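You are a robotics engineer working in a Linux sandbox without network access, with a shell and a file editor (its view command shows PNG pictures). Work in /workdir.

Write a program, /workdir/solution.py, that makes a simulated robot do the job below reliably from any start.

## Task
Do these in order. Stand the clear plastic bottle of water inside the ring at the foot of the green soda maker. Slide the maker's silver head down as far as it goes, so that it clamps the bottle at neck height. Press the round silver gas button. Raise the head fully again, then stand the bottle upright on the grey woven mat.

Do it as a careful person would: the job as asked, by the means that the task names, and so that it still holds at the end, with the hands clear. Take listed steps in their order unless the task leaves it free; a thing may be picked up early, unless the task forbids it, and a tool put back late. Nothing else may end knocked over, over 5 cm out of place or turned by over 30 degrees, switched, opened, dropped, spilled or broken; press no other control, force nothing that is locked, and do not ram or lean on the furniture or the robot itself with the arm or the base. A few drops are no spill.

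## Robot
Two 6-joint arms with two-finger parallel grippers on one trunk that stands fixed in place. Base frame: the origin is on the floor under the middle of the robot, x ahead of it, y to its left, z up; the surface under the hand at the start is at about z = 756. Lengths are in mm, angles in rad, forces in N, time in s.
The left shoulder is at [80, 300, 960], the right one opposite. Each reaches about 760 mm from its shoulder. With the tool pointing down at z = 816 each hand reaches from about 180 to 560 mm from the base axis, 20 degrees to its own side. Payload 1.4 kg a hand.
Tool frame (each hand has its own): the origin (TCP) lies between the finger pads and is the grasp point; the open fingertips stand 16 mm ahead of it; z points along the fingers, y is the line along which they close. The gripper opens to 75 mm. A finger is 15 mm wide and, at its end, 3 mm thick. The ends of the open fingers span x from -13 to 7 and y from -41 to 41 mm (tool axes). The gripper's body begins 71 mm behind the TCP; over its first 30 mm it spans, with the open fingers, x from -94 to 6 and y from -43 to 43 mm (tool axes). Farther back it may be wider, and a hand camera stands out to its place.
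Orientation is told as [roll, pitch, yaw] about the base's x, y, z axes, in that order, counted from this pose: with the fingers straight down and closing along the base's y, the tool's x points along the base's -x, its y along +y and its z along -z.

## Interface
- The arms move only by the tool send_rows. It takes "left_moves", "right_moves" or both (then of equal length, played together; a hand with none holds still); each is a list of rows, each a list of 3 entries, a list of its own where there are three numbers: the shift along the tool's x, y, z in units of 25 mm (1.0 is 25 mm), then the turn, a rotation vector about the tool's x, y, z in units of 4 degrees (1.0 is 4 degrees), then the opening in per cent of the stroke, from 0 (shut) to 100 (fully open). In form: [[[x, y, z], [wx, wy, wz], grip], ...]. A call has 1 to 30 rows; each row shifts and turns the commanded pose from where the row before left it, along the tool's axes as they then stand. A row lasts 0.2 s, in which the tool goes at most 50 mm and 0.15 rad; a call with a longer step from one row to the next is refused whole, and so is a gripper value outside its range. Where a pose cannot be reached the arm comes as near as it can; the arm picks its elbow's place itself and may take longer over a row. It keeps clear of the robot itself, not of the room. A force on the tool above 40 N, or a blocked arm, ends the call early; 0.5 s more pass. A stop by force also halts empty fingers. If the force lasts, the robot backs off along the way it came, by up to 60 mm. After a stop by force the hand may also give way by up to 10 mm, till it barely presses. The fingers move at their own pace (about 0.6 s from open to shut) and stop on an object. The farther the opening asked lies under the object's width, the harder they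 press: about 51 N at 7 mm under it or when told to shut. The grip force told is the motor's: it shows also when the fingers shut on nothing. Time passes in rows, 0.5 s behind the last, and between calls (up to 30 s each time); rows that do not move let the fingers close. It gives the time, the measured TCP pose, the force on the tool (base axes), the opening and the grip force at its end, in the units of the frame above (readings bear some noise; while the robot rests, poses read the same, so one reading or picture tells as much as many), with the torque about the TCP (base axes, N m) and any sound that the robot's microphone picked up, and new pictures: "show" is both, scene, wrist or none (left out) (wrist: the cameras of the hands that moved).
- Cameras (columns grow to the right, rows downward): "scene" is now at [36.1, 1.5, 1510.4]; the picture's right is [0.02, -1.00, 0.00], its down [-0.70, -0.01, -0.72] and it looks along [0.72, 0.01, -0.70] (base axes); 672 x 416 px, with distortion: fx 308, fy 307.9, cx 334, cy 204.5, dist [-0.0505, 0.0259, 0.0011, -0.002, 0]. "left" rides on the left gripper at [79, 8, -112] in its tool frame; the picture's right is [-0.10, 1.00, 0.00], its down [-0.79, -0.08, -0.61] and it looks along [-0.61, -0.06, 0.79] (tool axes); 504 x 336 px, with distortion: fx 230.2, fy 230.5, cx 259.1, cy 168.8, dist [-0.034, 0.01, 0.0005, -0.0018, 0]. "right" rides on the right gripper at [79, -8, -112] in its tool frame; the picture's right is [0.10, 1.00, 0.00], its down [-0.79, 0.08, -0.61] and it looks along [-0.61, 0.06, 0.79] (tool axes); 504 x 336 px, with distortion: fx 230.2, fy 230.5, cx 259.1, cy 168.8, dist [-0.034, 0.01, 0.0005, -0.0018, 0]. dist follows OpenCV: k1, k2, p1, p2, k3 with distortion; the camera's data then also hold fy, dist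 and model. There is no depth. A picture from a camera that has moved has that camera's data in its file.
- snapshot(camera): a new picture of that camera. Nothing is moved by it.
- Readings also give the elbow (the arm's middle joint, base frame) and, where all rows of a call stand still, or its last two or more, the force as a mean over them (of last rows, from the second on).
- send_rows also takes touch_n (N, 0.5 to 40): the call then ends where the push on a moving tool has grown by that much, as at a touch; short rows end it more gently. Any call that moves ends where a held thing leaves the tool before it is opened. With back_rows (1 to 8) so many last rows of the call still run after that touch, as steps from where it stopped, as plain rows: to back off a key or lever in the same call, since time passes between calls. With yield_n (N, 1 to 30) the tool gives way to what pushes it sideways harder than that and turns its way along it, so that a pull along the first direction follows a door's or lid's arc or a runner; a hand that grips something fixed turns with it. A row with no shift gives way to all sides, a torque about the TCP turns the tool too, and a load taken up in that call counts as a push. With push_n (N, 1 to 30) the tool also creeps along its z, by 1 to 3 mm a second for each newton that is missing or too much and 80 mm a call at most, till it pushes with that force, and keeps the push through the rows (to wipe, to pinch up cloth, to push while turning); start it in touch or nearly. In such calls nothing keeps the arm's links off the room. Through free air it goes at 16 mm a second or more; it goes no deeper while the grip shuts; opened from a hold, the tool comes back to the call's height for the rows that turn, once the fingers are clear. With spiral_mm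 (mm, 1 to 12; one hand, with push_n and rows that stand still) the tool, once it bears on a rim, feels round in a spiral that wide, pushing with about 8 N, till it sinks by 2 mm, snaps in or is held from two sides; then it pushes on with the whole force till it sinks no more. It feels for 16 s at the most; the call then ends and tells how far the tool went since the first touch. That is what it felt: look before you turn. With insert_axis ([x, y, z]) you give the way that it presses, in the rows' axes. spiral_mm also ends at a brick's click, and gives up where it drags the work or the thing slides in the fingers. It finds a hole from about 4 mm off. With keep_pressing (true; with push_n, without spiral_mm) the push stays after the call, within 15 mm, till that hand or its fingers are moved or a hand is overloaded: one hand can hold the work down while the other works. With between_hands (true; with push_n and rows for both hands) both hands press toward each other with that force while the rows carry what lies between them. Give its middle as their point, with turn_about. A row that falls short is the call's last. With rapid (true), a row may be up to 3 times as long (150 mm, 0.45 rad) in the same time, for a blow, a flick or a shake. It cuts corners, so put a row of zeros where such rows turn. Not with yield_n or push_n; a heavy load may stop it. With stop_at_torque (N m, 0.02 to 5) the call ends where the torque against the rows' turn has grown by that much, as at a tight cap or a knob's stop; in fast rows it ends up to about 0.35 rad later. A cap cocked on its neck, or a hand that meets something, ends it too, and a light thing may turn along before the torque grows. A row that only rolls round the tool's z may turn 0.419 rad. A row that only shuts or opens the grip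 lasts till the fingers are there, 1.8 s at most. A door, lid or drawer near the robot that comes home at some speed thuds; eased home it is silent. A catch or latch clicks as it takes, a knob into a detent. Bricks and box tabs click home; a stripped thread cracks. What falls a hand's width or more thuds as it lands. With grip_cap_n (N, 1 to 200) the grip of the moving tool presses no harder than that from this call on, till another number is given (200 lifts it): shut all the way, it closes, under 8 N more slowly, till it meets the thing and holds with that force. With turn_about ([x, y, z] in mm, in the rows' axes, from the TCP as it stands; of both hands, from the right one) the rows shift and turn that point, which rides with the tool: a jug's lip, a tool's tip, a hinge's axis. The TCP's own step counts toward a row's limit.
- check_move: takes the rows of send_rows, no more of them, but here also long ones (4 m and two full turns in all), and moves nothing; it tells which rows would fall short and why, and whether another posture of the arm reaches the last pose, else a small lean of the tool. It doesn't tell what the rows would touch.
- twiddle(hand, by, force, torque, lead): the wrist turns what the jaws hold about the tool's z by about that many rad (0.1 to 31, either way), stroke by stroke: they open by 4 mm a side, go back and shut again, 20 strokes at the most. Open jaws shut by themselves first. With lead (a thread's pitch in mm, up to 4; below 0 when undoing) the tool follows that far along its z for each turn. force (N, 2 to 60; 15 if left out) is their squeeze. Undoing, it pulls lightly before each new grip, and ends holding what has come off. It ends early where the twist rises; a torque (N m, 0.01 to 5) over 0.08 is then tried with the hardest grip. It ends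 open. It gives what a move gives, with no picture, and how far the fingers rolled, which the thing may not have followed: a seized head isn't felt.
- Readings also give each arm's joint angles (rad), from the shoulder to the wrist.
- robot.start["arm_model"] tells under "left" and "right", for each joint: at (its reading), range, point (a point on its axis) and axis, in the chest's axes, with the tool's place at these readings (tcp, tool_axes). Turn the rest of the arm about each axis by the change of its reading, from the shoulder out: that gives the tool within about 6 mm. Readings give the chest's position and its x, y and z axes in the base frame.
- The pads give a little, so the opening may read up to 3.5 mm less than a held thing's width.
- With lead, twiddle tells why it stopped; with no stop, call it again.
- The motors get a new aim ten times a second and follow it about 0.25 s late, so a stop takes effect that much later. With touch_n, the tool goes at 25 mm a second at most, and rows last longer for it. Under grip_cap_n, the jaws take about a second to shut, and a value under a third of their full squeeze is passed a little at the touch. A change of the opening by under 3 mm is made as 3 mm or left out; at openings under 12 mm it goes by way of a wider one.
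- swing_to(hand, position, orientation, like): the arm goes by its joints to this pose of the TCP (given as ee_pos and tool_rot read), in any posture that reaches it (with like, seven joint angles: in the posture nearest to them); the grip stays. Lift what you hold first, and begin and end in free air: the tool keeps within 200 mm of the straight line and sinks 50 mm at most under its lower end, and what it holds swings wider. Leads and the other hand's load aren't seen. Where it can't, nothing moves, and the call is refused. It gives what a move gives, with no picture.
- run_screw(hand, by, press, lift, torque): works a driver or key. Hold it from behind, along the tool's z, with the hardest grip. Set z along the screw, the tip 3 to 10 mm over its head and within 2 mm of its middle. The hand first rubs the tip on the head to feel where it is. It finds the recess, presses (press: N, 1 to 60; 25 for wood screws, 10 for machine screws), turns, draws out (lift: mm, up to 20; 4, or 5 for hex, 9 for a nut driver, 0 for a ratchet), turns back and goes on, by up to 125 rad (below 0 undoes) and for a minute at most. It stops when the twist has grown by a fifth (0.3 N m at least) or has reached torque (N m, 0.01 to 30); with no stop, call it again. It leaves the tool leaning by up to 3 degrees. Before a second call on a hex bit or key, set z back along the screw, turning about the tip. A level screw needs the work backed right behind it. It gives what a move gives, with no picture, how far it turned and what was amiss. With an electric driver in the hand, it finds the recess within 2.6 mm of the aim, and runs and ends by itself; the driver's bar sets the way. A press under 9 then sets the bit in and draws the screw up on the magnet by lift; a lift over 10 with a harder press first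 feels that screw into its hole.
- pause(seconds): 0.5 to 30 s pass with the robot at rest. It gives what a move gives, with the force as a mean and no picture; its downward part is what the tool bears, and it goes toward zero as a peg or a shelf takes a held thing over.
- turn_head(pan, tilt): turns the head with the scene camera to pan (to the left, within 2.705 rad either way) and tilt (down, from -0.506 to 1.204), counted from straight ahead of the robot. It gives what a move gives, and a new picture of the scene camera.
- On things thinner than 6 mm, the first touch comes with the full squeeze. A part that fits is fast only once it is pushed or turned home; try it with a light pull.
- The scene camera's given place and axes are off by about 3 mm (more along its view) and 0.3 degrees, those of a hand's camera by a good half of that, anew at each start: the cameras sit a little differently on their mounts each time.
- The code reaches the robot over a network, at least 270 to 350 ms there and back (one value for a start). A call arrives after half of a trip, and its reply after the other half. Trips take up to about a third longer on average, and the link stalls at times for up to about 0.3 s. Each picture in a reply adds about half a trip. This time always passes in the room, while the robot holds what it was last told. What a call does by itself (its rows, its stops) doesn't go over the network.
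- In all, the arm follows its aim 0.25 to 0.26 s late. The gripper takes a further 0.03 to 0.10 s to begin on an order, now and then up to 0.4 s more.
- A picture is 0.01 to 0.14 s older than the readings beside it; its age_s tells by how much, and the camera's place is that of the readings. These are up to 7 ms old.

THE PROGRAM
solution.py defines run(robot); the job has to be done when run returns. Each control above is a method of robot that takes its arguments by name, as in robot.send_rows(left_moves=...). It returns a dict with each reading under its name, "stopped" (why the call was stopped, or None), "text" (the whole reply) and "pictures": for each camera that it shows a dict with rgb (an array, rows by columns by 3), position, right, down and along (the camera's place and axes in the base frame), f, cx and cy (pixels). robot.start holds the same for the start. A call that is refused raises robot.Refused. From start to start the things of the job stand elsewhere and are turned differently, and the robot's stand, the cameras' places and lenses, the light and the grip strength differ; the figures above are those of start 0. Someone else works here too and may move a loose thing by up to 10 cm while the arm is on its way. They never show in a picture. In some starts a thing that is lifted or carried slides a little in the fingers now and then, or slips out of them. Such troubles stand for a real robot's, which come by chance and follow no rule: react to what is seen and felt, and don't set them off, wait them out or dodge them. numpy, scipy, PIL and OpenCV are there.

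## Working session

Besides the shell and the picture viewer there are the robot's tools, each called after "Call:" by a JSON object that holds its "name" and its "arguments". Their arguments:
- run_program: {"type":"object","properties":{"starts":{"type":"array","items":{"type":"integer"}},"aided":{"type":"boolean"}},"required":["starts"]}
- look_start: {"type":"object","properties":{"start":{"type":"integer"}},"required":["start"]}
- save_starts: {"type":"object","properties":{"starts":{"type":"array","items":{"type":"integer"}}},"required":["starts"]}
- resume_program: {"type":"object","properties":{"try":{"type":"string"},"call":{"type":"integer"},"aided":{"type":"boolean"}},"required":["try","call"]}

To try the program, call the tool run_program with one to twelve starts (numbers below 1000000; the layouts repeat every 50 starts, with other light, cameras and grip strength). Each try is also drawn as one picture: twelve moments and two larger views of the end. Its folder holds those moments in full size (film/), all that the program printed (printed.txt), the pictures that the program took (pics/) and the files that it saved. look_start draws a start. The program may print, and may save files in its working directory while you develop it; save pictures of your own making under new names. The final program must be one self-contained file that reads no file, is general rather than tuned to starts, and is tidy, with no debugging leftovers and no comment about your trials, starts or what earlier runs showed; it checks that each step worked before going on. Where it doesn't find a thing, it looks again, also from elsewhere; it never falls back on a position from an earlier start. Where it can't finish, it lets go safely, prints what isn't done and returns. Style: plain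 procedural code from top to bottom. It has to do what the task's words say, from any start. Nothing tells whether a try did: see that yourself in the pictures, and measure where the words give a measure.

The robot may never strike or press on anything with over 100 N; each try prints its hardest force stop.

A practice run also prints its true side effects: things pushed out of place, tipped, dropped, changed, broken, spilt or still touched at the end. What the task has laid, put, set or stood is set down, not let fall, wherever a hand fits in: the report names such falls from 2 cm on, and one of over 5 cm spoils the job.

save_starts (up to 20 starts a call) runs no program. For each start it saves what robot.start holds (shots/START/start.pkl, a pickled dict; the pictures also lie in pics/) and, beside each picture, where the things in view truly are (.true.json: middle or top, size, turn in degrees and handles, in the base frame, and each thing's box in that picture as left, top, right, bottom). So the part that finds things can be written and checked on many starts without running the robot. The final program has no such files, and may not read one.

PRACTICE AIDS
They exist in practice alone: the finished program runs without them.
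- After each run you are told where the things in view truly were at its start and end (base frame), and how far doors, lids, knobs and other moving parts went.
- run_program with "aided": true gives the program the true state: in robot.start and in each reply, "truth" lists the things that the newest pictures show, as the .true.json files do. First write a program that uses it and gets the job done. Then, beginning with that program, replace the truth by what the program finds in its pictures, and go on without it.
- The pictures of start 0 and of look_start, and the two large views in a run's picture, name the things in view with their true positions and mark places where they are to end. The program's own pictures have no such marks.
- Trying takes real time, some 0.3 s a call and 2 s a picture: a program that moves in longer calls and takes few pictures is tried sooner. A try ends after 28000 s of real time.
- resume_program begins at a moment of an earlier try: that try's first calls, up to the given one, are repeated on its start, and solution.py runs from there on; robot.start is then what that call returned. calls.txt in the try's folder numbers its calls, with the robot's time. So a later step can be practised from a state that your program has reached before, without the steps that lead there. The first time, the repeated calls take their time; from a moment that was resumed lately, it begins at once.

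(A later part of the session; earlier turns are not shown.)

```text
24 maker  t=40 p=[ 470.8 -111.3 1108.9] dp=[ 0.7  0.6 -1.1] dR=[0.1 0.3 0.2] ld=0.0 F=[-2.8, 0.2, -1.1] w=74.9   [-3.25, -0.49, -1.26]
       bottle ([501.0, -236.0, 869.0], 0, [757.0, 982.0]) head 0.8 seat ([562.0, -20.0, 777.0], -90.0) btn -0.0

start 8: the program ran to its end; ended at 43 s after 25 calls; force stops 0; side effects: none; picture: runs/012_start8/film.png
truly, at the start (base frame, mm): soda bottle middle [384.0, -243.0, 869.0], turned 112.0 degrees; soda maker bottle seat top [512.0, -20.0, 777.0], turned -90.0 degrees; soda maker head middle [525.0, -20.0, 1084.0], slid to 0.8 (shut 0.0, open 58.0); soda maker gas button middle [630.0, -20.0, 1151.0], slid to -0.0 (shut 0.0, open 3.0); woven table mat middle [505.0, 310.0, 758.0], its own corners [[665.0, 552.0, 758.0], [334.0, 538.0, 760.0], [351.0, 77.0, 758.0], [682.0, 91.0, 759.0]], 100% lying open; soda maker middle [565.0, -20.0, 952.0], turned -90.0 degrees
truly, at the end (base frame, mm): soda bottle middle [384.0, -243.0, 869.0], turned 112.0 degrees; soda maker bottle seat top [512.0, -20.0, 777.0], turned -90.0 degrees; soda maker head middle [525.0, -20.0, 1084.0], slid to 0.8 (shut 0.0, open 58.0); soda maker gas button middle [630.0, -20.0, 1151.0], slid to -0.0 (shut 0.0, open 3.0); woven table mat middle [505.0, 310.0, 758.0], its own corners [[665.0, 552.0, 758.0], [334.0, 538.0, 760.0], [351.0, 77.0, 758.0], [682.0, 91.0, 759.0]], 100% lying open; soda maker middle [565.0, -20.0, 952.0], turned -90.0 degrees
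truly, parts that move: soda maker head slides from 0 (shut) to 58 (open) mm: 0.8 at the start, 0.8 to 0.8 on the way, 0.8 at the end; soda maker gas button slides from 0 (shut) to 3 (open) mm: -0 at the start, -0 to -0 on the way, -0 at the end
0
       bottle ([384.0, -243.0, 869.0], 0, [757.0, 982.0]) head 0.8 seat ([512.0, -20.0, 777.0], -90.0) btn -0.0
9 jgo    t=19 p=[ 343.2 -287.4 1101. ] dp=[ 1.6 -2.  -1. ] dR=[ 0.3 -0.  -0. ] ld=0.0 F=[4.2, -0.7, 2.8] w=75.1   
       bottle ([384.0, -243.0, 869.0], 0, [757.0, 982.0]) head 0.8 seat ([512.0, -20.0, 777.0], -90.0) btn -0.0
11 go     t=21 p=[ 343.2 -287.4 1101.4] dp=[ 1.6 -2.  -0.6] dR=[ 0.3 -0.   0.1] ld=0.0 F=[1.6, 0.1, 2.9] w=75.1   [2.22, 0.16, 2.03]
12 go     t=22 p=[ 341.8 -287.6  974.2] dp=[ 0.2 -2.2  2.2] dR=[ 0.  -0.1 -0.4] ld=0.0 F=[1.9, -2.1, 1.1] w=75.1   
13 settle t=24 p=[ 341.4 -284.   969.4] dp=[-0.2  1.4 -2.6] dR=[-0.3  0.1  0.5] ld=0.0 F=[0.2, -2.7, -1.0] w=75.1   
14 settle t=26 p=[ 342.  -284.7  971.4] dp=[ 0.4  0.7 -0.6] dR=[-0.1 -0.2 -0.2] ld=0.0 F=[0.0, -0.1, 0.2] w=75.1   
15 stand  t=27 p=[ 342.  -284.7  971.4] dp=[ 0.4  0.7 -0.6] dR=[-0.1 -0.2 -0.2] ld=0.0 F=[0.9, -0.3, -0.5] w=75.1   [-0.33, -0.27, 0.14]
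       bottle ([384.0, -243.0, 869.0], 0, [757.0, 982.0]) head 0.8 seat ([512.0, -20.0, 777.0], -90.0) btn -0.0
16 go     t=29 p=[ 373.9 -248.1  974.2] dp=[-3.   2.   2.2] dR=[ 0.1 -0.5 -0.1] ld=0.0 F=[-2.1, 0.7, 1.5] w=75.1   
17 settle t=30 p=[ 375.8 -249.3  969.5] dp=[-1.1  0.8 -2.5] dR=[0.1 0.2 0.6] ld=0.0 F=[-2.6, 0.0, 0.8] w=75.1   
18 settle t=32 p=[ 378.7 -250.6  971.9] dp=[ 1.8 -0.5 -0.1] dR=[-0.   0.2 -0.4] ld=0.0 F=[-1.2, -0.5, 3.7] w=75.1   
19 settle t=33 p=[ 378.8 -250.6  972. ] dp=[ 1.9 -0.5  0. ] dR=[-0.   0.1 -0.4] ld=0.0 F=[0.1, -0.6, -1.1] w=75.1   
20 near   t=34 p=[ 378.8 -250.6  972. ] dp=[ 1.9 -0.5  0. ] dR=[ 0.   0.1 -0.4] ld=0.0 F=[0.3, -0.3, -1.6] w=75.1   [0.35, 0.08, -0.76]
       bottle ([384.0, -243.0, 869.0], 0, [757.0, 982.0]) head 0.8 seat ([512.0, -20.0, 777.0], -90.0) btn -0.0
21 go     t=36 p=[ 344.7 -287.2  972.3] dp=[ 3.1 -1.8  0.3] dR=[ 0.3  0.  -0.5] ld=0.0 F=[1.4, 1.3, 4.1] w=75.1   
22 go     t=38 p=[ 342.3 -287.3 1098.7] dp=[ 0.7 -1.9 -3.3] dR=[ 0.4 -0.  -0.5] ld=0.0 F=[-0.2, 1.1, -3.4] w=75.1   
23 go     t=40 p=[ 417.9 -113.4 1106.7] dp=[-2.2 -1.5 -3.3] dR=[-0.   0.6  0.8] ld=0.0 F=[-4.1, -2.4, -1.3] w=75.1   
24 settle t=42 p=[ 419.6 -112.2 1108.8] dp=[-0.5 -0.3 -1.2] dR=[-0.1  0.4 -0.1] ld=0.0 F=[-1.5, -0.6, -2.3] w=75.1   
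25 maker  t=43 p=[ 419.6 -112.2 1108.9] dp=[-0.5 -0.3 -1.1] dR=[-0.1  0.4 -0.1] ld=0.0 F=[-2.2, -1.6, -1.8] w=75.1   [-1.92, -1.5, -1.7]
       bottle ([384.0, -243.0, 869.0], 0, [757.0, 982.0]) head 0.8 seat ([512.0, -20.0, 777.0], -90.0) btn -0.0

start 9: the program ran to its end; ended at 37 s after 22 calls; force stops 0; side effects: none; picture: runs/012_start9/film.png
truly, at the start (base frame, mm): soda bottle middle [450.0, -309.0, 869.0], turned 179.0 degrees; soda maker bottle seat top [562.0, -70.0, 777.0], turned -90.0 degrees; soda maker head middle [575.0, -70.0, 1084.0], slid to 0.8 (shut 0.0, open 58.0); soda maker gas button middle [680.0, -70.0, 1151.0], slid to -0.0 (shut 0.0, open 3.0); woven table mat middle [555.0, 260.0, 758.0], its own corners [[715.0, 502.0, 758.0], [384.0, 488.0, 760.0], [401.0, 27.0, 758.0], [732.0, 41.0, 759.0]], 100% lying open
truly, at the end (base frame, mm): soda bottle middle [450.0, -309.0, 869.0], turned 179.0 degrees; soda maker bottle seat top [562.0, -70.0, 777.0], turned -90.0 degrees; soda maker head middle [575.0, -70.0, 1084.0], slid to 0.8 (shut 0.0, open 58.0); soda maker gas button middle [680.0, -70.0, 1151.0], slid to -0.0 (shut 0.0, open 3.0); woven table mat middle [555.0, 260.0, 758.0], its own corners [[715.0, 502.0, 758.0], [384.0, 488.0, 760.0], [401.0, 27.0, 758.0], [732.0, 41.0, 759.0]], 100% lying open; soda maker middle [615.0, -70.0, 952.0], turned -90.0 degrees
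truly, parts that move: soda maker head slides from 0 (shut) to 58 (open) mm: 0.8 at the start, 0.8 to 0.8 on the way, 0.8 at the end; soda maker gas button slides from 0 (shut) to 3 (open) mm: -0 at the start, -0 to -0 on the way, -0 at the end
-0.5, 2.1, -1.5] w=75.0   
5 jgo    t=11 p=[ 346.9 -555.1 1300.6] dp=[-1.1 -0.4 -3. ] dR=[ 0.2  0.4 -0.2] ld=0.0 F=[-1.6, 1.4, -5.1] w=75.0   
6 jgo    t=12 p=[ 397.6 -483.2 1300.1] dp=[ 0.2  1.1 -3.5] dR=[0.  0.5 0. ] ld=0.0 F=[1.5, -1.9, 1.7] w=75.0   
       bottle ([450.0, -309.0, 869.0], 0, [757.0, 982.0]) head 0.8 seat ([562.0, -70.0, 777.0], -90.0) btn -0.0
       bottle ([450.0, -309.0, 869.0], 0, [757.0, 982.0]) head 0.8 seat ([562.0, -70.0, 777.0], -90.0) btn -0.0
9 jgo    t=18 p=[ 402.4 -343.4 1104.3] dp=[1.5 0.  2.3] dR=[ 0.3 -0.1 -0.4] ld=0.0 F=[1.4, 1.0, 3.2] w=75.0   
       bottle ([450.0, -309.0, 869.0], 0, [757.0, 982.0]) head 0.8 seat ([562.0, -70.0, 777.0], -90.0) btn -0.0
11 go     t=19 p=[ 402.4 -343.4 1104.2] dp=[1.5 0.  2.2] dR=[ 0.3 -0.2 -0.5] ld=0.0 F=[0.7, 0.2, 2.3] w=75.0   [0.33, 0.25, 1.72]
12 go     t=21 p=[ 401.7 -344.1  974.4] dp=[ 0.8 -0.7  2.4] dR=[ 0.2 -0.2 -0.6] ld=0.0 F=[0.4, -0.3, 2.8] w=75.0   
13 settle t=22 p=[ 401.  -343.5  972.1] dp=[ 0.1 -0.1  0.1] dR=[0. 0. 0.] ld=0.0 F=[-0.1, 0.6, 2.4] w=75.0   
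14 stand  t=24 p=[ 401.  -343.5  972.1] dp=[ 0.1 -0.1  0.1] dR=[-0.  0.  0.] ld=0.0 F=[-0.6, 1.1, 2.7] w=75.0   [-0.36, 0.42, 2.1]
       bottle ([450.0, -309.0, 869.0], 0, [757.0, 982.0]) head 0.8 seat ([562.0, -70.0, 777.0], -90.0) btn -0.0
15 go     t=26 p=[ 438.2 -315.7  969.7] dp=[-3.6 -1.  -2.3] dR=[-0.2  0.2  0.7] ld=0.0 F=[-1.0, 0.7, -2.3] w=75.0   
16 settle t=27 p=[ 441.8 -315.1  971.5] dp=[-0.  -0.4 -0.5] dR=[-0.4  0.2  0.2] ld=0.0 F=[-3.1, 0.1, 0.0] w=75.0   
17 near   t=28 p=[ 441.8 -315.1  971.5] dp=[-0.  -0.4 -0.5] dR=[-0.3  0.2  0.3] ld=0.0 F=[-2.3, 0.1, -1.1] w=75.0   [-2.39, 0.26, 0.01]
       bottle ([450.0, -309.0, 869.0], 0, [757.0, 982.0]) head 0.8 seat ([562.0, -70.0, 777.0], -90.0) btn -0.0
18 go     t=30 p=[ 404.3 -343.   969.5] dp=[ 3.4  0.4 -2.5] dR=[0.2 0.3 0.4] ld=0.0 F=[4.2, -1.2, -2.4] w=75.0   
19 go     t=32 p=[ 402.4 -341.3 1098. ] dp=[ 1.5  2.1 -4. ] dR=[ 0.2  0.1 -0.2] ld=0.0 F=[1.0, -0.1, -2.1] w=75.0   
20 go     t=34 p=[ 468.2 -161.  1107.8] dp=[-1.9  0.9 -2.2] dR=[-0.1  0.4  0.3] ld=0.0 F=[-3.6, -1.6, -1.4] w=75.0   
21 settle t=35 p=[ 469.9 -161.2 1111.2] dp=[-0.2  0.7  1.2] dR=[-0.2  0.1  0.1] ld=0.0 F=[-3.3, -0.6, -0.8] w=75.0   
22 maker  t=36 p=[ 469.9 -161.1 1111.3] dp=[-0.2  0.8  1.3] dR=[-0.1  0.1  0.1] ld=0.0 F=[-2.8, -0.2, -1.9] w=75.0   [-2.71, -0.13, -1.06]
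       bottle ([450.0, -309.0, 869.0], 0, [757.0, 982.0]) head 0.8 seat ([562.0, -70.0, 777.0], -90.0) btn -0.0

start 11: the program ran to its end; ended at 42 s after 24 calls; force stops 0; side effects: none; picture: runs/012_start11/film.png
truly, at the start (base frame, mm): soda bottle middle [528.0, -300.0, 869.0], turned 173.0 degrees; soda maker bottle seat top [562.0, -120.0, 777.0], turned -90.0 degrees; soda maker head middle [575.0, -120.0, 1084.0], slid to 0.8 (shut 0.0, open 58.0); soda maker gas button middle [680.0, -120.0, 1151.0], slid to -0.0 (shut 0.0, open 3.0); woven table mat middle [555.0, 210.0, 758.0], its own corners [[715.0, 452.0, 758.0], [384.0, 438.0, 760.0], [401.0, -23.0, 758.0], [732.0, -9.0, 759.0]], 100% lying open
truly, at the end (base frame, mm): soda bottle middle [528.0, -300.0, 869.0], turned 173.0 degrees; soda maker bottle seat top [562.0, -120.0, 777.0], turned -90.0 degrees; soda maker head middle [575.0, -120.0, 1084.0], slid to 0.8 (shut 0.0, open 58.0); soda maker gas button middle [680.0, -120.0, 1151.0], slid to -0.0 (shut 0.0, open 3.0); woven table mat middle [555.0, 210.0, 758.0], its own corners [[715.0, 452.0, 758.0], [384.0, 438.0, 760.0], [401.0, -23.0, 758.0], [732.0, -9.0, 759.0]], 100% lying open; soda maker middle [615.0, -120.0, 952.0], turned -90.0 degrees
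truly, parts that move: soda maker head slides from 0 (shut) to 58 (open) mm: 0.8 at the start, 0.8 to 0.8 on the way, 0.8 at the end; soda maker gas button slides from 0 (shut) to 3 (open) mm: -0 at the start, -0 to -0 on the way, -0 at the end
.6, 1.3, -4.8] w=74.9   
       bottle ([528.0, -300.0, 869.0], 0, [757.0, 982.0]) head 0.8 seat ([562.0, -120.0, 777.0], -90.0) btn -0.0
       bottle ([528.0, -300.0, 869.0], 0, [757.0, 982.0]) head 0.8 seat ([562.0, -120.0, 777.0], -90.0) btn -0.0
9 jgo    t=19 p=[ 481.4 -339.8 1108.7] dp=[-0.6 -1.2  6.7] dR=[ 0.3 -0.1 -0.4] ld=0.0 F=[0.6, -0.9, 2.9] w=74.9   
       bottle ([528.0, -300.0, 869.0], 0, [757.0, 982.0]) head 0.8 seat ([562.0, -120.0, 777.0], -90.0) btn -0.0
11 go     t=21 p=[ 481.6 -339.5 1108.5] dp=[-0.4 -0.9  6.5] dR=[ 0.3 -0.2 -0.6] ld=0.0 F=[-0.7, 0.5, 2.2] w=74.9   [0.02, -0.45, 2.22]
12 go     t=23 p=[ 482.3 -340.8  976.9] dp=[ 0.3 -2.2  4.9] dR=[ 0.2 -0.2 -0.7] ld=0.0 F=[-1.1, -0.2, 2.7] w=74.9   
13 settle t=24 p=[ 482.6 -337.9  972.2] dp=[0.6 0.7 0.2] dR=[-0.2  0.1 -0.1] ld=0.0 F=[0.0, -1.6, 1.4] w=74.9   
14 stand  t=25 p=[ 482.6 -337.9  972.2] dp=[0.6 0.7 0.2] dR=[-0.2  0.1 -0.1] ld=0.0 F=[0.2, 0.5, 1.6] w=74.9   [-0.63, -0.23, 1.7]
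       bottle ([528.0, -300.0, 869.0], 0, [757.0, 982.0]) head 0.8 seat ([562.0, -120.0, 777.0], -90.0) btn -0.0
15 go     t=28 p=[ 517.3 -304.2  970.1] dp=[-3.   2.2 -1.9] dR=[-0.5 -0.1  0.2] ld=0.0 F=[-2.0, 0.5, 1.2] w=74.9   
16 settle t=29 p=[ 520.  -305.5  969.7] dp=[-0.3  0.9 -2.3] dR=[-0.1 -0.   0.3] ld=0.0 F=[-3.2, 0.6, 2.4] w=74.9   
17 settle t=31 p=[ 520.6 -306.2  967. ] dp=[ 0.3  0.2 -5. ] dR=[0.2 0.5 0.5] ld=0.0 F=[-2.8, 0.7, -0.7] w=74.9   
18 settle t=32 p=[ 520.6 -306.2  967.7] dp=[ 0.3  0.2 -4.3] dR=[0.2 0.5 0.5] ld=0.0 F=[0.2, -0.5, -2.0] w=74.9   
19 near   t=33 p=[ 520.7 -306.1  967.8] dp=[ 0.4  0.3 -4.2] dR=[0.2 0.5 0.5] ld=0.0 F=[-1.2, -0.5, -2.3] w=74.9   [-0.46, -0.44, -2.33]
       bottle ([528.0, -300.0, 869.0], 0, [757.0, 982.0]) head 0.8 seat ([562.0, -120.0, 777.0], -90.0) btn -0.0
20 go     t=35 p=[ 485.2 -340.1  970.5] dp=[ 3.2 -1.5 -1.5] dR=[0.4 0.5 0.2] ld=0.0 F=[5.1, -1.6, -3.0] w=74.9   
21 go     t=37 p=[ 483.1 -338.2 1099. ] dp=[ 1.1  0.4 -3. ] dR=[ 0.4  0.3 -0.1] ld=0.0 F=[-1.5, -1.0, -4.0] w=74.9   
22 go     t=39 p=[ 471.7 -211.2 1114.4] dp=[1.6 0.7 4.4] dR=[-0.2 -0.4 -0.4] ld=0.0 F=[2.8, -0.9, 0.1] w=74.9   
23 settle t=40 p=[ 470.2 -211.2 1109.4] dp=[ 0.1  0.7 -0.6] dR=[0.  0.3 0.3] ld=0.0 F=[4.5, -1.1, 0.5] w=74.9   
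24 maker  t=41 p=[ 470.1 -211.2 1109.3] dp=[ 0.   0.7 -0.7] dR=[0.  0.3 0.3] ld=0.0 F=[3.2, -1.0, 1.4] w=74.9   [3.23, -0.85, 0.49]
       bottle ([528.0, -300.0, 869.0], 0, [757.0, 982.0]) head 0.8 seat ([562.0, -120.0, 777.0], -90.0) btn -0.0

start 17: the program ran to its end; ended at 40 s after 22 calls; force stops 0; side effects: none; picture: runs/012_start17/film.png
truly, at the start (base frame, mm): soda bottle middle [448.0, 69.0, 869.0], turned -93.0 degrees; soda maker bottle seat top [412.0, 313.0, 777.0], turned -45.0 degrees; soda maker head middle [421.0, 322.0, 1084.0], slid to 0.8 (shut 0.0, open 58.0); soda maker gas button middle [495.0, 396.0, 1151.0], slid to -0.0 (shut 0.0, open 3.0); woven table mat middle [174.0, 541.0, 758.0], its own corners [[116.0, 825.0, 758.0], [-109.0, 581.0, 760.0], [229.0, 267.0, 758.0], [453.0, 511.0, 759.0]], 100% lying open; soda maker middle [449.0, 350.0, 952.0], turned -45.0 degrees
truly, at the end (base frame, mm): soda bottle middle [448.0, 69.0, 869.0], turned -93.0 degrees; soda maker bottle seat top [412.0, 313.0, 777.0], turned -45.0 degrees; soda maker head middle [421.0, 322.0, 1084.0], slid to 0.8 (shut 0.0, open 58.0); soda maker gas button middle [495.0, 396.0, 1151.0], slid to -0.0 (shut 0.0, open 3.0); woven table mat middle [174.0, 541.0, 758.0], its own corners [[116.0, 825.0, 758.0], [-109.0, 581.0, 760.0], [229.0, 267.0, 758.0], [453.0, 511.0, 759.0]], 100% lying open; soda maker middle [449.0, 350.0, 952.0], turned -45.0 degrees
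truly, parts that move: soda maker head slides from 0 (shut) to 58 (open) mm: 0.8 at the start, 0.8 to 0.8 on the way, 0.8 at the end; soda maker gas button slides from 0 (shut) to 3 (open) mm: -0 at the start, -0 to -0 on the way, -0 at the end
1 -0.1] ld=0.0 F=[1.8, -1.6, 3.9] w=75.0   
5 jgo    t=11 p=[ 446.2 -298.8 1296.5] dp=[ 1.7 -0.3 -7.1] dR=[-0.1  1.2 -0.1] ld=0.0 F=[-1.0, 2.1, -4.5] w=75.0   
6 jgo    t=13 p=[ 398.6 -482.6 1301.2] dp=[ 1.2  1.7 -2.4] dR=[-0.7  0.4 -0.4] ld=0.0 F=[-0.1, 2.0, -3.2] w=75.0   
       bottle ([448.0, 69.0, 869.0], 0, [757.0, 982.0]) head 0.8 seat ([412.0, 313.0, 777.0], -45.0) btn -0.0
       bottle ([448.0, 69.0, 869.0], 0, [757.0, 982.0]) head 0.8 seat ([412.0, 313.0, 777.0], -45.0) btn -0.0
9 jgo    t=21 p=[ 442.2    6.6 1106.7] dp=[-0.6 -2.6  4.7] dR=[ 0.5 -0.4 -0.4] ld=0.0 F=[-1.2, -0.1, 1.7] w=75.0   
       bottle ([448.0, 69.0, 869.0], 0, [757.0, 982.0]) head 0.8 seat ([412.0, 313.0, 777.0], -45.0) btn -0.0
11 go     t=22 p=[ 442.1    6.7 1106.6] dp=[-0.7 -2.5  4.6] dR=[ 0.5 -0.4 -0.4] ld=0.0 F=[-0.4, -1.0, 2.5] w=75.0   [0.13, -0.53, 1.62]
12 go     t=24 p=[443.3   7.9 978.6] dp=[ 0.5 -1.3  6.6] dR=[ 0.4 -0.4 -0.4] ld=0.0 F=[-1.4, 1.0, 2.0] w=75.0   
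13 settle t=26 p=[441.9   8.6 972. ] dp=[-0.9 -0.6  0. ] dR=[ 0.2  0.3 -0.1] ld=0.0 F=[-2.7, -2.5, 2.9] w=75.0   
14 stand  t=27 p=[441.8   8.5 972.1] dp=[-1.  -0.7  0.1] dR=[ 0.2  0.3 -0.1] ld=0.0 F=[-1.3, -0.2, 1.6] w=75.0   [-1.03, -0.5, 1.59]
       bottle ([448.0, 69.0, 869.0], 0, [757.0, 982.0]) head 0.8 seat ([412.0, 313.0, 777.0], -45.0) btn -0.0
15 go     t=29 p=[444.   57.  970.2] dp=[-3.1 -2.  -1.8] dR=[-0.6  0.1 -0.6] ld=0.0 F=[-4.1, -3.6, 1.5] w=75.0   
16 settle t=31 p=[446.2  59.  970.8] dp=[-0.9 -0.  -1.2] dR=[-0.3  0.   0. ] ld=0.0 F=[-3.9, -2.1, 0.7] w=75.0   
17 settle t=32 p=[448.1  59.8 971.6] dp=[ 1.   0.8 -0.4] dR=[0.3 0.1 0.1] ld=0.0 F=[1.1, -0.8, 0.2] w=75.0   
18 near   t=33 p=[448.1  59.8 971.5] dp=[ 1.   0.8 -0.5] dR=[0.2 0.1 0.1] ld=0.0 F=[-0.3, -0.9, 0.5] w=75.0   [-0.97, -1.38, 0.72]
       bottle ([448.0, 69.0, 869.0], 0, [757.0, 982.0]) head 0.8 seat ([412.0, 313.0, 777.0], -45.0) btn -0.0
19 go     t=35 p=[445.5  12.8 963.6] dp=[ 2.7  3.6 -8.4] dR=[0.6 0.8 1.6] ld=0.0 F=[4.6, 2.6, -1.4] w=75.0   
20 go     t=37 p=[ 446.4   11.6 1092. ] dp=[  3.6   2.4 -10. ] dR=[0.5 0.8 1.5] ld=0.0 F=[0.1, 0.0, -2.4] w=75.0   
21 go     t=39 p=[ 411.3  184.  1110.5] dp=[-0.7  1.   0.5] dR=[ 0.2 -0.2 -0.1] ld=0.0 F=[-5.7, -5.9, -3.2] w=75.0   
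22 maker  t=40 p=[ 410.9  184.2 1110.6] dp=[-1.1  1.2  0.6] dR=[ 0.1 -0.2 -0.1] ld=0.0 F=[-3.3, -3.6, -2.5] w=75.0   [-3.96, -3.88, -1.22]
       bottle ([448.0, 69.0, 869.0], 0, [757.0, 982.0]) head 0.8 seat ([412.0, 313.0, 777.0], -45.0) btn -0.0

start 29: the program ran to its end; ended at 44 s after 26 calls; force stops 0; side effects: none; picture: runs/012_start29/film.png
truly, at the start (base frame, mm): soda bottle middle [431.0, -144.0, 869.0], turned -60.0 degrees; soda maker bottle seat top [562.0, -120.0, 777.0], turned -90.0 degrees; soda maker head middle [575.0, -120.0, 1084.0], slid to 0.8 (shut 0.0, open 58.0); soda maker gas button middle [680.0, -120.0, 1151.0], slid to -0.0 (shut 0.0, open 3.0); woven table mat middle [555.0, 210.0, 758.0], its own corners [[715.0, 452.0, 758.0], [384.0, 438.0, 760.0], [401.0, -23.0, 758.0], [732.0, -9.0, 759.0]], 100% lying open; soda maker middle [615.0, -120.0, 952.0], turned -90.0 degrees
truly, at the end (base frame, mm): soda bottle middle [431.0, -144.0, 869.0], turned -60.0 degrees; soda maker bottle seat top [562.0, -120.0, 777.0], turned -90.0 degrees; soda maker head middle [575.0, -120.0, 1084.0], slid to 0.8 (shut 0.0, open 58.0); soda maker gas button middle [680.0, -120.0, 1151.0], slid to -0.0 (shut 0.0, open 3.0); woven table mat middle [555.0, 210.0, 758.0], its own corners [[715.0, 452.0, 758.0], [384.0, 438.0, 760.0], [401.0, -23.0, 758.0], [732.0, -9.0, 759.0]], 100% lying open; soda maker middle [615.0, -120.0, 952.0], turned -90.0 degrees
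truly, parts that move: soda maker head slides from 0 (shut) to 58 (open) mm: 0.8 at the start, 0.8 to 0.8 on the way, 0.8 at the end; soda maker gas button slides from 0 (shut) to 3 (open) mm: -0 at the start, -0 to -0 on the way, -0 at the end

9 jgo    t=20 p=[ 403.3 -197.3 1104.6] dp=[ 2.3 -1.3  2.6] dR=[ 0.7 -0.1 -0.4] ld=0.0 F=[0.2, -2.2, 2.3] w=75.0   
       bottle ([431.0, -144.0, 869.0], 0, [757.0, 982.0]) head 0.8 seat ([562.0, -120.0, 777.0], -90.0) btn -0.0
11 go     t=21 p=[ 403.3 -197.3 1104.6] dp=[ 2.3 -1.3  2.6] dR=[ 0.7 -0.1 -0.4] ld=0.0 F=[-0.6, -0.7, 1.6] w=75.0   [0.07, -0.72, 1.68]
12 go     t=23 p=[ 403.5 -196.   976.9] dp=[ 2.5 -0.   4.9] dR=[ 0.6 -0.4 -1.1] ld=0.0 F=[-0.9, -0.7, 3.1] w=75.0   
13 settle t=24 p=[ 400.9 -196.3  970.6] dp=[-0.1 -0.3 -1.4] dR=[-0.1  0.   0.1] ld=0.0 F=[0.5, -0.1, 2.2] w=75.0   
14 stand  t=26 p=[ 400.9 -196.3  970.6] dp=[-0.1 -0.3 -1.4] dR=[-0.   0.1  0.2] ld=0.0 F=[0.3, 0.2, 2.0] w=75.0   [-0.04, 0.35, 1.88]
       bottle ([431.0, -144.0, 869.0], 0, [757.0, 982.0]) head 0.8 seat ([562.0, -120.0, 777.0], -90.0) btn -0.0
15 go     t=28 p=[ 420.1 -151.9  976.6] dp=[-5.9  0.8  4.6] dR=[-1.6 -0.5 -0.6] ld=0.0 F=[-3.5, -1.7, 3.1] w=75.0   
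16 settle t=29 p=[ 426.5 -152.8  974. ] dp=[ 0.5 -0.1  2. ] dR=[-0.6 -0.4 -0. ] ld=0.0 F=[-3.7, -2.4, 3.2] w=75.0   
17 settle t=31 p=[ 427.5 -152.7  972.6] dp=[ 1.5 -0.   0.6] dR=[-0.2 -0.1 -0.1] ld=0.0 F=[0.5, -1.1, 3.7] w=75.0   
18 settle t=32 p=[ 427.8 -152.4  972.1] dp=[1.8 0.3 0.1] dR=[ 0.3 -0.2 -0.1] ld=0.0 F=[1.5, -1.8, 3.6] w=75.0   
19 near   t=33 p=[ 428.  -152.6  972.1] dp=[2.  0.1 0.1] dR=[ 0.3 -0.1 -0. ] ld=0.0 F=[-0.5, -2.2, 3.8] w=75.0   [0.11, -1.52, 3.86]
       bottle ([450.0, -125.0, 874.0], 13, [754.0, 995.0]) head 0.8 seat ([562.0, -120.0, 777.0], -90.0) btn -0.0
20 go     t=35 p=[ 400.4 -193.3  959.6] dp=[ -0.6   2.7 -12.4] dR=[0.9 1.4 2.6] ld=0.0 F=[3.6, 0.4, -2.8] w=75.0   
21 go     t=37 p=[ 403.4 -194.9 1085.4] dp=[  2.4   1.1 -16.6] dR=[1.2 1.4 2.4] ld=0.0 F=[-1.4, 0.5, -3.8] w=75.0   
22 go     t=38 p=[ 470.2 -212.7 1099. ] dp=[  0.1  -0.8 -11. ] dR=[1.5 1.2 0.8] ld=0.0 F=[-0.6, -1.2, -0.9] w=75.0   
23 settle t=40 p=[ 471.7 -212.1 1105. ] dp=[ 1.6 -0.2 -5. ] dR=[0.5 0.8 0.7] ld=0.0 F=[-3.1, 0.6, -1.1] w=75.0   
24 settle t=41 p=[ 471.5 -212.1 1108.2] dp=[ 1.4 -0.2 -1.8] dR=[0.1 0.3 0.4] ld=0.0 F=[-2.0, 0.6, -1.4] w=75.0   
25 settle t=43 p=[ 471.1 -211.8 1108.4] dp=[ 1.   0.1 -1.6] dR=[-0.1  0.3  0.3] ld=0.0 F=[-2.1, 1.1, -1.4] w=75.0   
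26 maker  t=44 p=[ 471.1 -211.8 1108.4] dp=[ 1.   0.1 -1.6] dR=[-0.2  0.3  0.3] ld=0.0 F=[-1.2, 1.1, -1.9] w=75.0   [-1.6, 0.52, -1.31]
       bottle ([431.0, -144.0, 869.0], 0, [757.0, 982.0]) head 0.8 seat ([562.0, -120.0, 777.0], -90.0) btn -0.0

start 32: the program ran to its end; ended at 42 s after 26 calls; force stops 0; side effects: none; picture: runs/012_start32/film.png
truly, at the start (base frame, mm): soda bottle middle [357.0, -177.0, 869.0], turned 102.0 degrees; soda maker bottle seat top [512.0, -70.0, 777.0], turned -90.0 degrees; soda maker head middle [525.0, -70.0, 1084.0], slid to 0.8 (shut 0.0, open 58.0); soda maker gas button middle [630.0, -70.0, 1151.0], slid to -0.0 (shut 0.0, open 3.0); woven table mat middle [505.0, 260.0, 758.0], its own corners [[665.0, 502.0, 758.0], [334.0, 488.0, 760.0], [351.0, 27.0, 758.0], [682.0, 41.0, 759.0]], 100% lying open; soda maker middle [565.0, -70.0, 952.0], turned -90.0 degrees
truly, at the end (base frame, mm): soda bottle middle [357.0, -177.0, 869.0], turned 102.0 degrees; soda maker bottle seat top [512.0, -70.0, 777.0], turned -90.0 degrees; soda maker head middle [525.0, -70.0, 1084.0], slid to 0.8 (shut 0.0, open 58.0); soda maker gas button middle [630.0, -70.0, 1151.0], slid to -0.0 (shut 0.0, open 3.0); woven table mat middle [505.0, 260.0, 758.0], its own corners [[665.0, 502.0, 758.0], [334.0, 488.0, 760.0], [351.0, 27.0, 758.0], [682.0, 41.0, 759.0]], 100% lying open; soda maker middle [565.0, -70.0, 952.0], turned -90.0 degrees
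truly, parts that move: soda maker head slides from 0 (shut) to 58 (open) mm: 0.8 at the start, 0.8 to 0.8 on the way, 0.8 at the end; soda maker gas button slides from 0 (shut) to 3 (open) mm: -0 at the start, -0 to -0 on the way, -0 at the end
 jgo    t=18 p=[ 327.3 -230.1 1103.4] dp=[ 0.3 -1.1  1.4] dR=[0.3 0.1 0.2] ld=0.0 F=[2.9, -3.2, 2.9] w=75.0   
       bottle ([357.0, -177.0, 869.0], 0, [757.0, 982.0]) head 0.8 seat ([512.0, -70.0, 777.0], -90.0) btn -0.0
11 go     t=20 p=[ 327.1 -230.1 1103.4] dp=[ 0.1 -1.1  1.4] dR=[0.4 0.2 0.1] ld=0.0 F=[1.8, -0.4, 1.7] w=75.0   [1.48, -1.65, 1.8]
12 go     t=22 p=[ 326.9 -229.2  974.1] dp=[-0.1 -0.2  2.1] dR=[ 0.   0.1 -0.4] ld=0.0 F=[-0.8, -1.5, 3.7] w=75.0   
13 settle t=23 p=[ 327.6 -229.   970.7] dp=[ 0.6 -0.  -1.3] dR=[ 0.1 -0.3  0.1] ld=0.0 F=[1.5, -0.5, 2.1] w=75.0   
14 stand  t=24 p=[ 327.6 -229.   970.6] dp=[ 0.6 -0.  -1.4] dR=[ 0.1 -0.3  0.1] ld=0.0 F=[-0.1, -1.1, 0.7] w=75.0   [0.01, -1.05, 1.48]
       bottle ([357.0, -177.0, 869.0], 0, [757.0, 982.0]) head 0.8 seat ([512.0, -70.0, 777.0], -90.0) btn -0.0
15 go     t=26 p=[ 348.7 -185.7  970.3] dp=[-3.3 -0.  -1.7] dR=[ 0.  -0.4  0.3] ld=0.0 F=[-3.3, -1.1, -0.6] w=75.0   
16 settle t=28 p=[ 351.5 -185.4  969.2] dp=[-0.5  0.3 -2.8] dR=[-0.1  0.2  0.9] ld=0.0 F=[-0.2, -0.3, -3.0] w=75.0   
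17 settle t=29 p=[ 353.  -185.6  970.8] dp=[ 1.   0.1 -1.2] dR=[-0.1  0.1  0.1] ld=0.0 F=[-0.4, -0.2, -1.5] w=75.0   
18 settle t=31 p=[ 352.8 -185.5  972. ] dp=[0.8 0.2 0. ] dR=[-0.3 -0.   0. ] ld=0.0 F=[-0.1, -1.5, -2.1] w=75.0   
19 near   t=32 p=[ 352.9 -185.5  972. ] dp=[0.9 0.2 0. ] dR=[-0.3 -0.   0. ] ld=0.0 F=[-0.3, -1.1, -2.1] w=75.0   [0.42, -1.1, -2.53]
       bottle ([357.0, -177.0, 869.0], 0, [757.0, 982.0]) head 0.8 seat ([512.0, -70.0, 777.0], -90.0) btn -0.0
20 go     t=33 p=[ 329.4 -229.2  974.6] dp=[ 2.4 -0.2  2.6] dR=[-0.  -0.1 -0.6] ld=0.0 F=[3.3, 0.8, 0.2] w=75.0   
21 go     t=35 p=[ 326.1 -227.7 1101.1] dp=[-0.9  1.3 -0.9] dR=[-0.2 -0.1 -0.5] ld=0.0 F=[0.2, -0.3, -3.8] w=75.0   
22 go     t=37 p=[ 417.1 -162.8 1110. ] dp=[-3.  -0.9  0. ] dR=[-0.2  0.4 -0.1] ld=0.0 F=[-3.7, -0.3, -1.2] w=75.0   
23 settle t=38 p=[ 420.1 -162.7 1112. ] dp=[ 0.  -0.8  2. ] dR=[ 0.3 -0.1 -0.5] ld=0.0 F=[-0.4, -0.3, -0.1] w=75.0   
24 settle t=39 p=[ 419.9 -162.3 1113.1] dp=[-0.2 -0.4  3.1] dR=[ 0.3 -0.4 -0.3] ld=0.0 F=[-0.1, -0.1, 2.4] w=75.0   
25 settle t=41 p=[ 420.  -161.6 1111.7] dp=[-0.1  0.3  1.7] dR=[-0.1 -0.2 -0.2] ld=0.0 F=[-1.2, -0.1, 0.5] w=75.0   
26 maker  t=42 p=[ 420.  -161.6 1111.7] dp=[-0.1  0.3  1.7] dR=[-0.2 -0.2 -0.2] ld=0.0 F=[-0.9, -0.9, 0.1] w=75.0   [-0.87, 0.04, 0.83]
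       bottle ([357.0, -177.0, 869.0], 0, [757.0, 982.0]) head 0.8 seat ([512.0, -70.0, 777.0], -90.0) btn -0.0

start 36: the program ran to its end; ended at 38 s after 23 calls; force stops 0; side effects: none; picture: runs/012_start36/film.png
truly, at the start (base frame, mm): soda bottle middle [425.0, -369.0, 869.0], turned 96.0 degrees; soda maker bottle seat top [512.0, -120.0, 777.0], turned -90.0 degrees; soda maker head middle [525.0, -120.0, 1084.0], slid to 0.8 (shut 0.0, open 58.0); soda maker gas button middle [630.0, -120.0, 1151.0], slid to -0.0 (shut 0.0, open 3.0); woven table mat middle [505.0, 210.0, 758.0], its own corners [[665.0, 452.0, 758.0], [334.0, 438.0, 760.0], [351.0, -23.0, 758.0], [682.0, -9.0, 759.0]], 100% lying open; soda maker middle [565.0, -120.0, 952.0], turned -90.0 degrees
truly, at the end (base frame, mm): soda bottle middle [425.0, -369.0, 869.0], turned 96.0 degrees; soda maker bottle seat top [512.0, -120.0, 777.0], turned -90.0 degrees; soda maker head middle [525.0, -120.0, 1084.0], slid to 0.8 (shut 0.0, open 58.0); soda maker gas button middle [630.0, -120.0, 1151.0], slid to -0.0 (shut 0.0, open 3.0); woven table mat middle [505.0, 210.0, 758.0], its own corners [[665.0, 452.0, 758.0], [334.0, 438.0, 760.0], [351.0, -23.0, 758.0], [682.0, -9.0, 759.0]], 100% lying open; soda maker middle [565.0, -120.0, 952.0], turned -90.0 degrees
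truly, parts that move: soda maker head slides from 0 (shut) to 58 (open) mm: 0.8 at the start, 0.8 to 0.8 on the way, 0.8 at the end; soda maker gas button slides from 0 (shut) to 3 (open) mm: -0 at the start, -0 to -0 on the way, -0 at the end
.6] w=75.0   
6 jgo    t=12 p=[ 396.5 -485.3 1301.4] dp=[-0.9 -1.  -2.2] dR=[ 0.2  0.5 -0.2] ld=0.0 F=[-1.0, 1.1, -5.0] w=75.0   
       bottle ([425.0, -369.0, 869.0], 0, [757.0, 982.0]) head 0.8 seat ([512.0, -120.0, 777.0], -90.0) btn -0.0
       bottle ([425.0, -369.0, 869.0], 0, [757.0, 982.0]) head 0.8 seat ([512.0, -120.0, 777.0], -90.0) btn -0.0
9 jgo    t=18 p=[ 371.8 -395.4 1102.4] dp=[ 1.2 -1.   0.4] dR=[ 0.   0.1 -0.1] ld=0.0 F=[4.1, -2.3, 1.9] w=75.0   
       bottle ([425.0, -369.0, 869.0], 0, [757.0, 982.0]) head 0.8 seat ([512.0, -120.0, 777.0], -90.0) btn -0.0
11 go     t=19 p=[ 371.9 -395.6 1102.2] dp=[ 1.3 -1.2  0.2] dR=[ 0.1  0.1 -0.1] ld=0.0 F=[2.7, -2.2, 1.6] w=75.0   [3.02, -0.99, 1.7]
12 go     t=21 p=[ 370.5 -395.   974.1] dp=[-0.1 -0.6  2.1] dR=[-0.1 -0.2 -0.9] ld=0.0 F=[0.4, 0.1, 4.3] w=75.0   
13 settle t=22 p=[ 370.2 -394.6  973. ] dp=[-0.4 -0.2  1. ] dR=[-0.1  0.  -0.3] ld=0.0 F=[-1.0, 0.4, 1.3] w=75.0   
14 stand  t=24 p=[ 370.2 -394.6  972.9] dp=[-0.4 -0.2  0.9] dR=[-0.1  0.  -0.3] ld=0.0 F=[-0.1, -0.6, 1.5] w=75.0   [-0.28, -0.69, 0.91]
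       bottle ([425.0, -369.0, 869.0], 0, [757.0, 982.0]) head 0.8 seat ([512.0, -120.0, 777.0], -90.0) btn -0.0
15 go     t=26 p=[ 413.2 -371.7  972. ] dp=[-2.7  1.5  0. ] dR=[-0.3 -0.1  0.4] ld=0.0 F=[-3.0, 1.2, 0.2] w=75.0   
16 settle t=27 p=[ 415.8 -373.1  970.6] dp=[-0.1  0.1 -1.4] dR=[-0.   0.1  0.7] ld=0.0 F=[-2.7, 0.7, 0.4] w=75.0   
17 near   t=28 p=[ 415.8 -373.2  970.6] dp=[-0.1  0.  -1.4] dR=[0.  0.1 0.6] ld=0.0 F=[-2.3, 0.9, 1.0] w=75.0   [-2.49, 0.79, 0.11]
       bottle ([425.0, -369.0, 869.0], 0, [757.0, 982.0]) head 0.8 seat ([512.0, -120.0, 777.0], -90.0) btn -0.0
18 go     t=30 p=[ 373.2 -395.2  969.6] dp=[ 2.6 -0.8 -2.4] dR=[0.4 0.2 0.5] ld=0.0 F=[1.2, -1.3, 0.0] w=75.0   
19 go     t=32 p=[ 374.4 -396.4 1096.8] dp=[ 3.8 -2.  -5.2] dR=[0.6 0.2 0.4] ld=0.0 F=[0.6, 1.3, -3.6] w=75.0   
20 go     t=34 p=[ 419.  -211.9 1104.5] dp=[-1.1  0.  -5.5] dR=[0.  0.6 1.4] ld=0.0 F=[-0.8, -0.7, -0.8] w=75.0   
21 settle t=35 p=[ 421.1 -212.  1108.9] dp=[ 1.  -0.1 -1.1] dR=[0.2 0.1 0.1] ld=0.0 F=[-2.9, 0.2, -2.0] w=75.0   
22 settle t=37 p=[ 421.4 -212.4 1110.4] dp=[ 1.3 -0.5  0.4] dR=[ 0.2 -0.   0. ] ld=0.0 F=[-0.7, 0.0, -2.7] w=75.0   
23 maker  t=38 p=[ 421.4 -212.4 1110.5] dp=[ 1.3 -0.5  0.5] dR=[ 0.2 -0.   0. ] ld=0.0 F=[-1.1, -0.3, -2.4] w=75.0   [-0.85, -0.11, -1.54]
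       bottle ([425.0, -369.0, 869.0], 0, [757.0, 982.0]) head 0.8 seat ([512.0, -120.0, 777.0], -90.0) btn -0.0

start 42: the program ran to its end; ended at 44 s after 25 calls; force stops 0; side effects: none; picture: runs/012_start42/film.png
truly, at the start (base frame, mm): soda bottle middle [369.0, -261.0, 869.0], turned -128.0 degrees; soda maker bottle seat top [512.0, -20.0, 777.0], turned -90.0 degrees; soda maker head middle [525.0, -20.0, 1084.0], slid to 0.8 (shut 0.0, open 58.0); soda maker gas button middle [630.0, -20.0, 1151.0], slid to -0.0 (shut 0.0, open 3.0); woven table mat middle [505.0, 310.0, 758.0], its own corners [[665.0, 552.0, 758.0], [334.0, 538.0, 760.0], [351.0, 77.0, 758.0], [682.0, 91.0, 759.0]], 100% lying open; soda maker middle [565.0, -20.0, 952.0], turned -90.0 degrees; flowered dining chair middle [775.0, -312.0, 492.0], turned -180.0 degrees
truly, at the end (base frame, mm): soda bottle middle [369.0, -261.0, 869.0], turned -128.0 degrees; soda maker bottle seat top [512.0, -20.0, 777.0], turned -90.0 degrees; soda maker head middle [525.0, -20.0, 1084.0], slid to 0.8 (shut 0.0, open 58.0); soda maker gas button middle [630.0, -20.0, 1151.0], slid to -0.0 (shut 0.0, open 3.0); woven table mat middle [505.0, 310.0, 758.0], its own corners [[665.0, 552.0, 758.0], [334.0, 538.0, 760.0], [351.0, 77.0, 758.0], [682.0, 91.0, 759.0]], 100% lying open; soda maker middle [565.0, -20.0, 952.0], turned -90.0 degrees
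truly, parts that move: soda maker head slides from 0 (shut) to 58 (open) mm: 0.8 at the start, 0.8 to 0.8 on the way, 0.8 at the end; soda maker gas button slides from 0 (shut) to 3 (open) mm: -0 at the start, -0 to -0 on the way, -0 at the end
0.0
       bottle ([369.0, -261.0, 869.0], 0, [757.0, 982.0]) head 0.8 seat ([512.0, -20.0, 777.0], -90.0) btn -0.0
9 jgo    t=19 p=[ 327.6 -304.5 1099.1] dp=[ 1.  -1.1 -2.9] dR=[ 0.3 -0.   0.2] ld=0.0 F=[4.5, -1.1, 2.5] w=74.9   
       bottle ([369.0, -261.0, 869.0], 0, [757.0, 982.0]) head 0.8 seat ([512.0, -20.0, 777.0], -90.0) btn -0.0
11 go     t=21 p=[ 328.  -304.6 1100.3] dp=[ 1.4 -1.2 -1.7] dR=[ 0.4 -0.1  0.3] ld=0.0 F=[3.8, -0.3, 2.2] w=74.9   [2.23, -0.6, 1.41]
12 go     t=23 p=[ 326.4 -304.7  972.9] dp=[-0.2 -1.3  0.9] dR=[ 0.3 -0.2 -0.4] ld=0.0 F=[0.4, 0.1, 3.0] w=74.9   
13 settle t=24 p=[ 326.3 -304.   969.5] dp=[-0.3 -0.6 -2.5] dR=[-0.   0.1  0.1] ld=0.0 F=[-0.8, -0.6, -1.0] w=74.9   
14 settle t=26 p=[ 326.1 -302.9  970.3] dp=[-0.5  0.5 -1.7] dR=[-0.1  0.1  0.3] ld=0.0 F=[-0.2, -2.2, -1.5] w=74.9   
15 settle t=27 p=[ 325.7 -302.7  970.8] dp=[-0.9  0.7 -1.2] dR=[-0.1  0.1  0.5] ld=0.0 F=[0.3, -0.7, -2.5] w=74.9   
16 stand  t=28 p=[ 325.8 -302.9  970.8] dp=[-0.8  0.5 -1.2] dR=[-0.1  0.1  0.5] ld=0.0 F=[-0.3, -0.8, -2.9] w=74.9   [0.34, -0.53, -2.4]
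       bottle ([369.0, -261.0, 869.0], 0, [757.0, 982.0]) head 0.8 seat ([512.0, -20.0, 777.0], -90.0) btn -0.0
17 go     t=31 p=[ 360.6 -265.8  976. ] dp=[-1.3  2.3  4. ] dR=[-0.4 -0.5 -0.8] ld=0.0 F=[-2.2, -0.4, -0.9] w=74.9   
18 settle t=32 p=[ 361.7 -267.5  967.8] dp=[-0.2  0.6 -4.2] dR=[0.3 0.8 1.2] ld=0.0 F=[0.3, 0.3, -2.2] w=74.9   
19 settle t=34 p=[ 362.4 -267.9  971.7] dp=[ 0.5  0.2 -0.3] dR=[0.1 0.1 0. ] ld=0.0 F=[-1.4, 0.7, -0.3] w=74.9   
20 near   t=35 p=[ 362.5 -267.9  971.8] dp=[ 0.6  0.2 -0.2] dR=[0.  0.1 0. ] ld=0.0 F=[-1.0, 0.8, 0.1] w=74.9   [-0.88, 0.43, -0.48]
       bottle ([369.0, -261.0, 869.0], 0, [757.0, 982.0]) head 0.8 seat ([512.0, -20.0, 777.0], -90.0) btn -0.0
21 go     t=37 p=[ 329.4 -302.9  974.1] dp=[2.8 0.5 2.1] dR=[ 0.1  0.  -0.8] ld=0.0 F=[0.5, 0.6, 3.0] w=74.9   
22 go     t=39 p=[ 327.8 -303.  1100.1] dp=[ 1.2  0.4 -1.9] dR=[ 0.1 -0.  -0.1] ld=0.0 F=[-1.9, 0.9, -4.6] w=74.9   
23 go     t=41 p=[ 418.6 -112.4 1109.2] dp=[-1.5 -0.5 -0.8] dR=[-0.1  0.2  0.5] ld=0.0 F=[-4.2, -2.2, -1.6] w=74.9   
24 settle t=43 p=[ 419.5 -112.  1110.7] dp=[-0.6 -0.1  0.7] dR=[-0.1  0.1  0.4] ld=0.0 F=[-2.5, -0.7, -0.8] w=74.9   
25 maker  t=44 p=[ 419.5 -112.  1110.8] dp=[-0.6 -0.1  0.8] dR=[-0.1  0.1  0.4] ld=0.0 F=[-3.6, -1.2, -1.6] w=74.9   [-2.74, -1.47, -1.57]
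       bottle ([369.0, -261.0, 869.0], 0, [757.0, 982.0]) head 0.8 seat ([512.0, -20.0, 777.0], -90.0) btn -0.0

start 45: the program ran to its end; ended at 41 s after 23 calls; force stops 0; side effects: none; picture: runs/012_start45/film.png
truly, at the start (base frame, mm): soda bottle middle [382.0, -351.0, 869.0], turned 87.0 degrees; soda maker bottle seat top [512.0, -120.0, 777.0], turned -90.0 degrees; soda maker head middle [525.0, -120.0, 1084.0], slid to 0.8 (shut 0.0, open 58.0); soda maker gas button middle [630.0, -120.0, 1151.0], slid to -0.0 (shut 0.0, open 3.0); woven table mat middle [505.0, 210.0, 758.0], its own corners [[665.0, 452.0, 758.0], [334.0, 438.0, 760.0], [351.0, -23.0, 758.0], [682.0, -9.0, 759.0]], 100% lying open; soda maker middle [565.0, -120.0, 952.0], turned -90.0 degrees
truly, at the end (base frame, mm): soda bottle middle [382.0, -351.0, 869.0], turned 87.0 degrees; soda maker bottle seat top [512.0, -120.0, 777.0], turned -90.0 degrees; soda maker head middle [525.0, -120.0, 1084.0], slid to 0.8 (shut 0.0, open 58.0); soda maker gas button middle [630.0, -120.0, 1151.0], slid to -0.0 (shut 0.0, open 3.0); woven table mat middle [505.0, 210.0, 758.0], its own corners [[665.0, 452.0, 758.0], [334.0, 438.0, 760.0], [351.0, -23.0, 758.0], [682.0, -9.0, 759.0]], 100% lying open; soda maker middle [565.0, -120.0, 952.0], turned -90.0 degrees
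truly, parts that move: soda maker head slides from 0 (shut) to 58 (open) mm: 0.8 at the start, 0.8 to 0.8 on the way, 0.8 at the end; soda maker gas button slides from 0 (shut) to 3 (open) mm: -0 at the start, -0 to -0 on the way, -0 at the end

6 jgo    t=13 p=[ 400.7 -484.9 1300.9] dp=[ 3.3 -0.6 -2.7] dR=[-0.5  0.7 -0.5] ld=0.0 F=[1.7, 0.2, -0.1] w=75.0   
       bottle ([382.0, -351.0, 869.0], 0, [757.0, 982.0]) head 0.8 seat ([512.0, -120.0, 777.0], -90.0) btn -0.0
       bottle ([382.0, -351.0, 869.0], 0, [757.0, 982.0]) head 0.8 seat ([512.0, -120.0, 777.0], -90.0) btn -0.0
9 jgo    t=19 p=[ 329.9 -382.8 1101. ] dp=[-0.1 -1.8 -1. ] dR=[-0.1  0.2 -0.2] ld=0.0 F=[2.3, -1.0, -1.6] w=75.0   
       bottle ([382.0, -351.0, 869.0], 0, [757.0, 982.0]) head 0.8 seat ([512.0, -120.0, 777.0], -90.0) btn -0.0
11 go     t=21 p=[ 329.9 -382.7 1101. ] dp=[-0.1 -1.7 -1. ] dR=[-0.   0.2  0.4] ld=0.0 F=[0.8, -1.0, 1.1] w=75.0   [1.76, -1.03, 1.08]
12 go     t=23 p=[ 328.9 -382.6  974.4] dp=[-1.1 -1.6  2.4] dR=[-0.1  0.  -0.6] ld=0.0 F=[-1.7, -0.2, 2.4] w=75.0   
13 settle t=24 p=[ 330.7 -380.4  969.7] dp=[ 0.7  0.6 -2.3] dR=[0.  0.1 0.5] ld=0.0 F=[-0.4, -1.6, -1.3] w=75.0   
14 settle t=26 p=[ 330.5 -380.4  971.7] dp=[ 0.5  0.6 -0.3] dR=[0.  0.1 0.5] ld=0.0 F=[0.2, -1.1, -1.9] w=75.0   
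15 stand  t=27 p=[ 330.5 -380.4  971.8] dp=[ 0.5  0.6 -0.2] dR=[0.1 0.1 0.5] ld=0.0 F=[0.4, -1.6, -2.1] w=75.0   [0.61, -0.85, -1.6]
       bottle ([382.0, -351.0, 869.0], 0, [757.0, 982.0]) head 0.8 seat ([512.0, -120.0, 777.0], -90.0) btn -0.0
16 go     t=29 p=[ 372.6 -353.6  975.5] dp=[-0.7  2.4  3.5] dR=[-0.1 -0.6 -0.5] ld=0.0 F=[-3.1, 0.3, -0.5] w=75.0   
17 settle t=30 p=[ 373.2 -355.1  967.2] dp=[-0.1  0.9 -4.8] dR=[-0.   0.6  1. ] ld=0.0 F=[-0.9, -0.4, -1.6] w=75.0   
18 settle t=32 p=[ 373.5 -355.7  970.7] dp=[ 0.2  0.3 -1.3] dR=[-0.   0.2  0.2] ld=0.0 F=[1.2, -1.4, -3.2] w=75.0   
19 near   t=33 p=[ 373.5 -355.7  970.8] dp=[ 0.2  0.3 -1.2] dR=[-0.   0.3  0.2] ld=0.0 F=[1.1, 0.0, -2.9] w=75.0   [0.66, -0.36, -2.79]
       bottle ([382.0, -351.0, 869.0], 0, [757.0, 982.0]) head 0.8 seat ([512.0, -120.0, 777.0], -90.0) btn -0.0
20 go     t=35 p=[ 333.  -382.4  974.1] dp=[ 3.  -1.4  2.1] dR=[ 0.1  0.2 -1.3] ld=0.0 F=[1.2, 1.1, 3.5] w=75.0   
21 go     t=37 p=[ 332.7 -382.5 1100.4] dp=[ 2.7 -1.5 -1.6] dR=[ 0.2  0.1 -0.5] ld=0.0 F=[1.1, 0.5, -3.0] w=75.0   
22 go     t=39 p=[ 420.  -213.3 1110.2] dp=[-0.1 -1.4  0.2] dR=[ 0.4 -0.7 -0.2] ld=0.0 F=[-5.0, -1.4, -3.1] w=75.0   
23 maker  t=40 p=[ 419.9 -213.2 1110. ] dp=[-0.2 -1.3  0. ] dR=[ 0.3 -0.7 -0.1] ld=0.0 F=[-2.3, -0.5, -2.1] w=75.0   [-3.24, -0.81, -2.13]
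       bottle ([382.0, -351.0, 869.0], 0, [757.0, 982.0]) head 0.8 seat ([512.0, -120.0, 777.0], -90.0) btn -0.0
```

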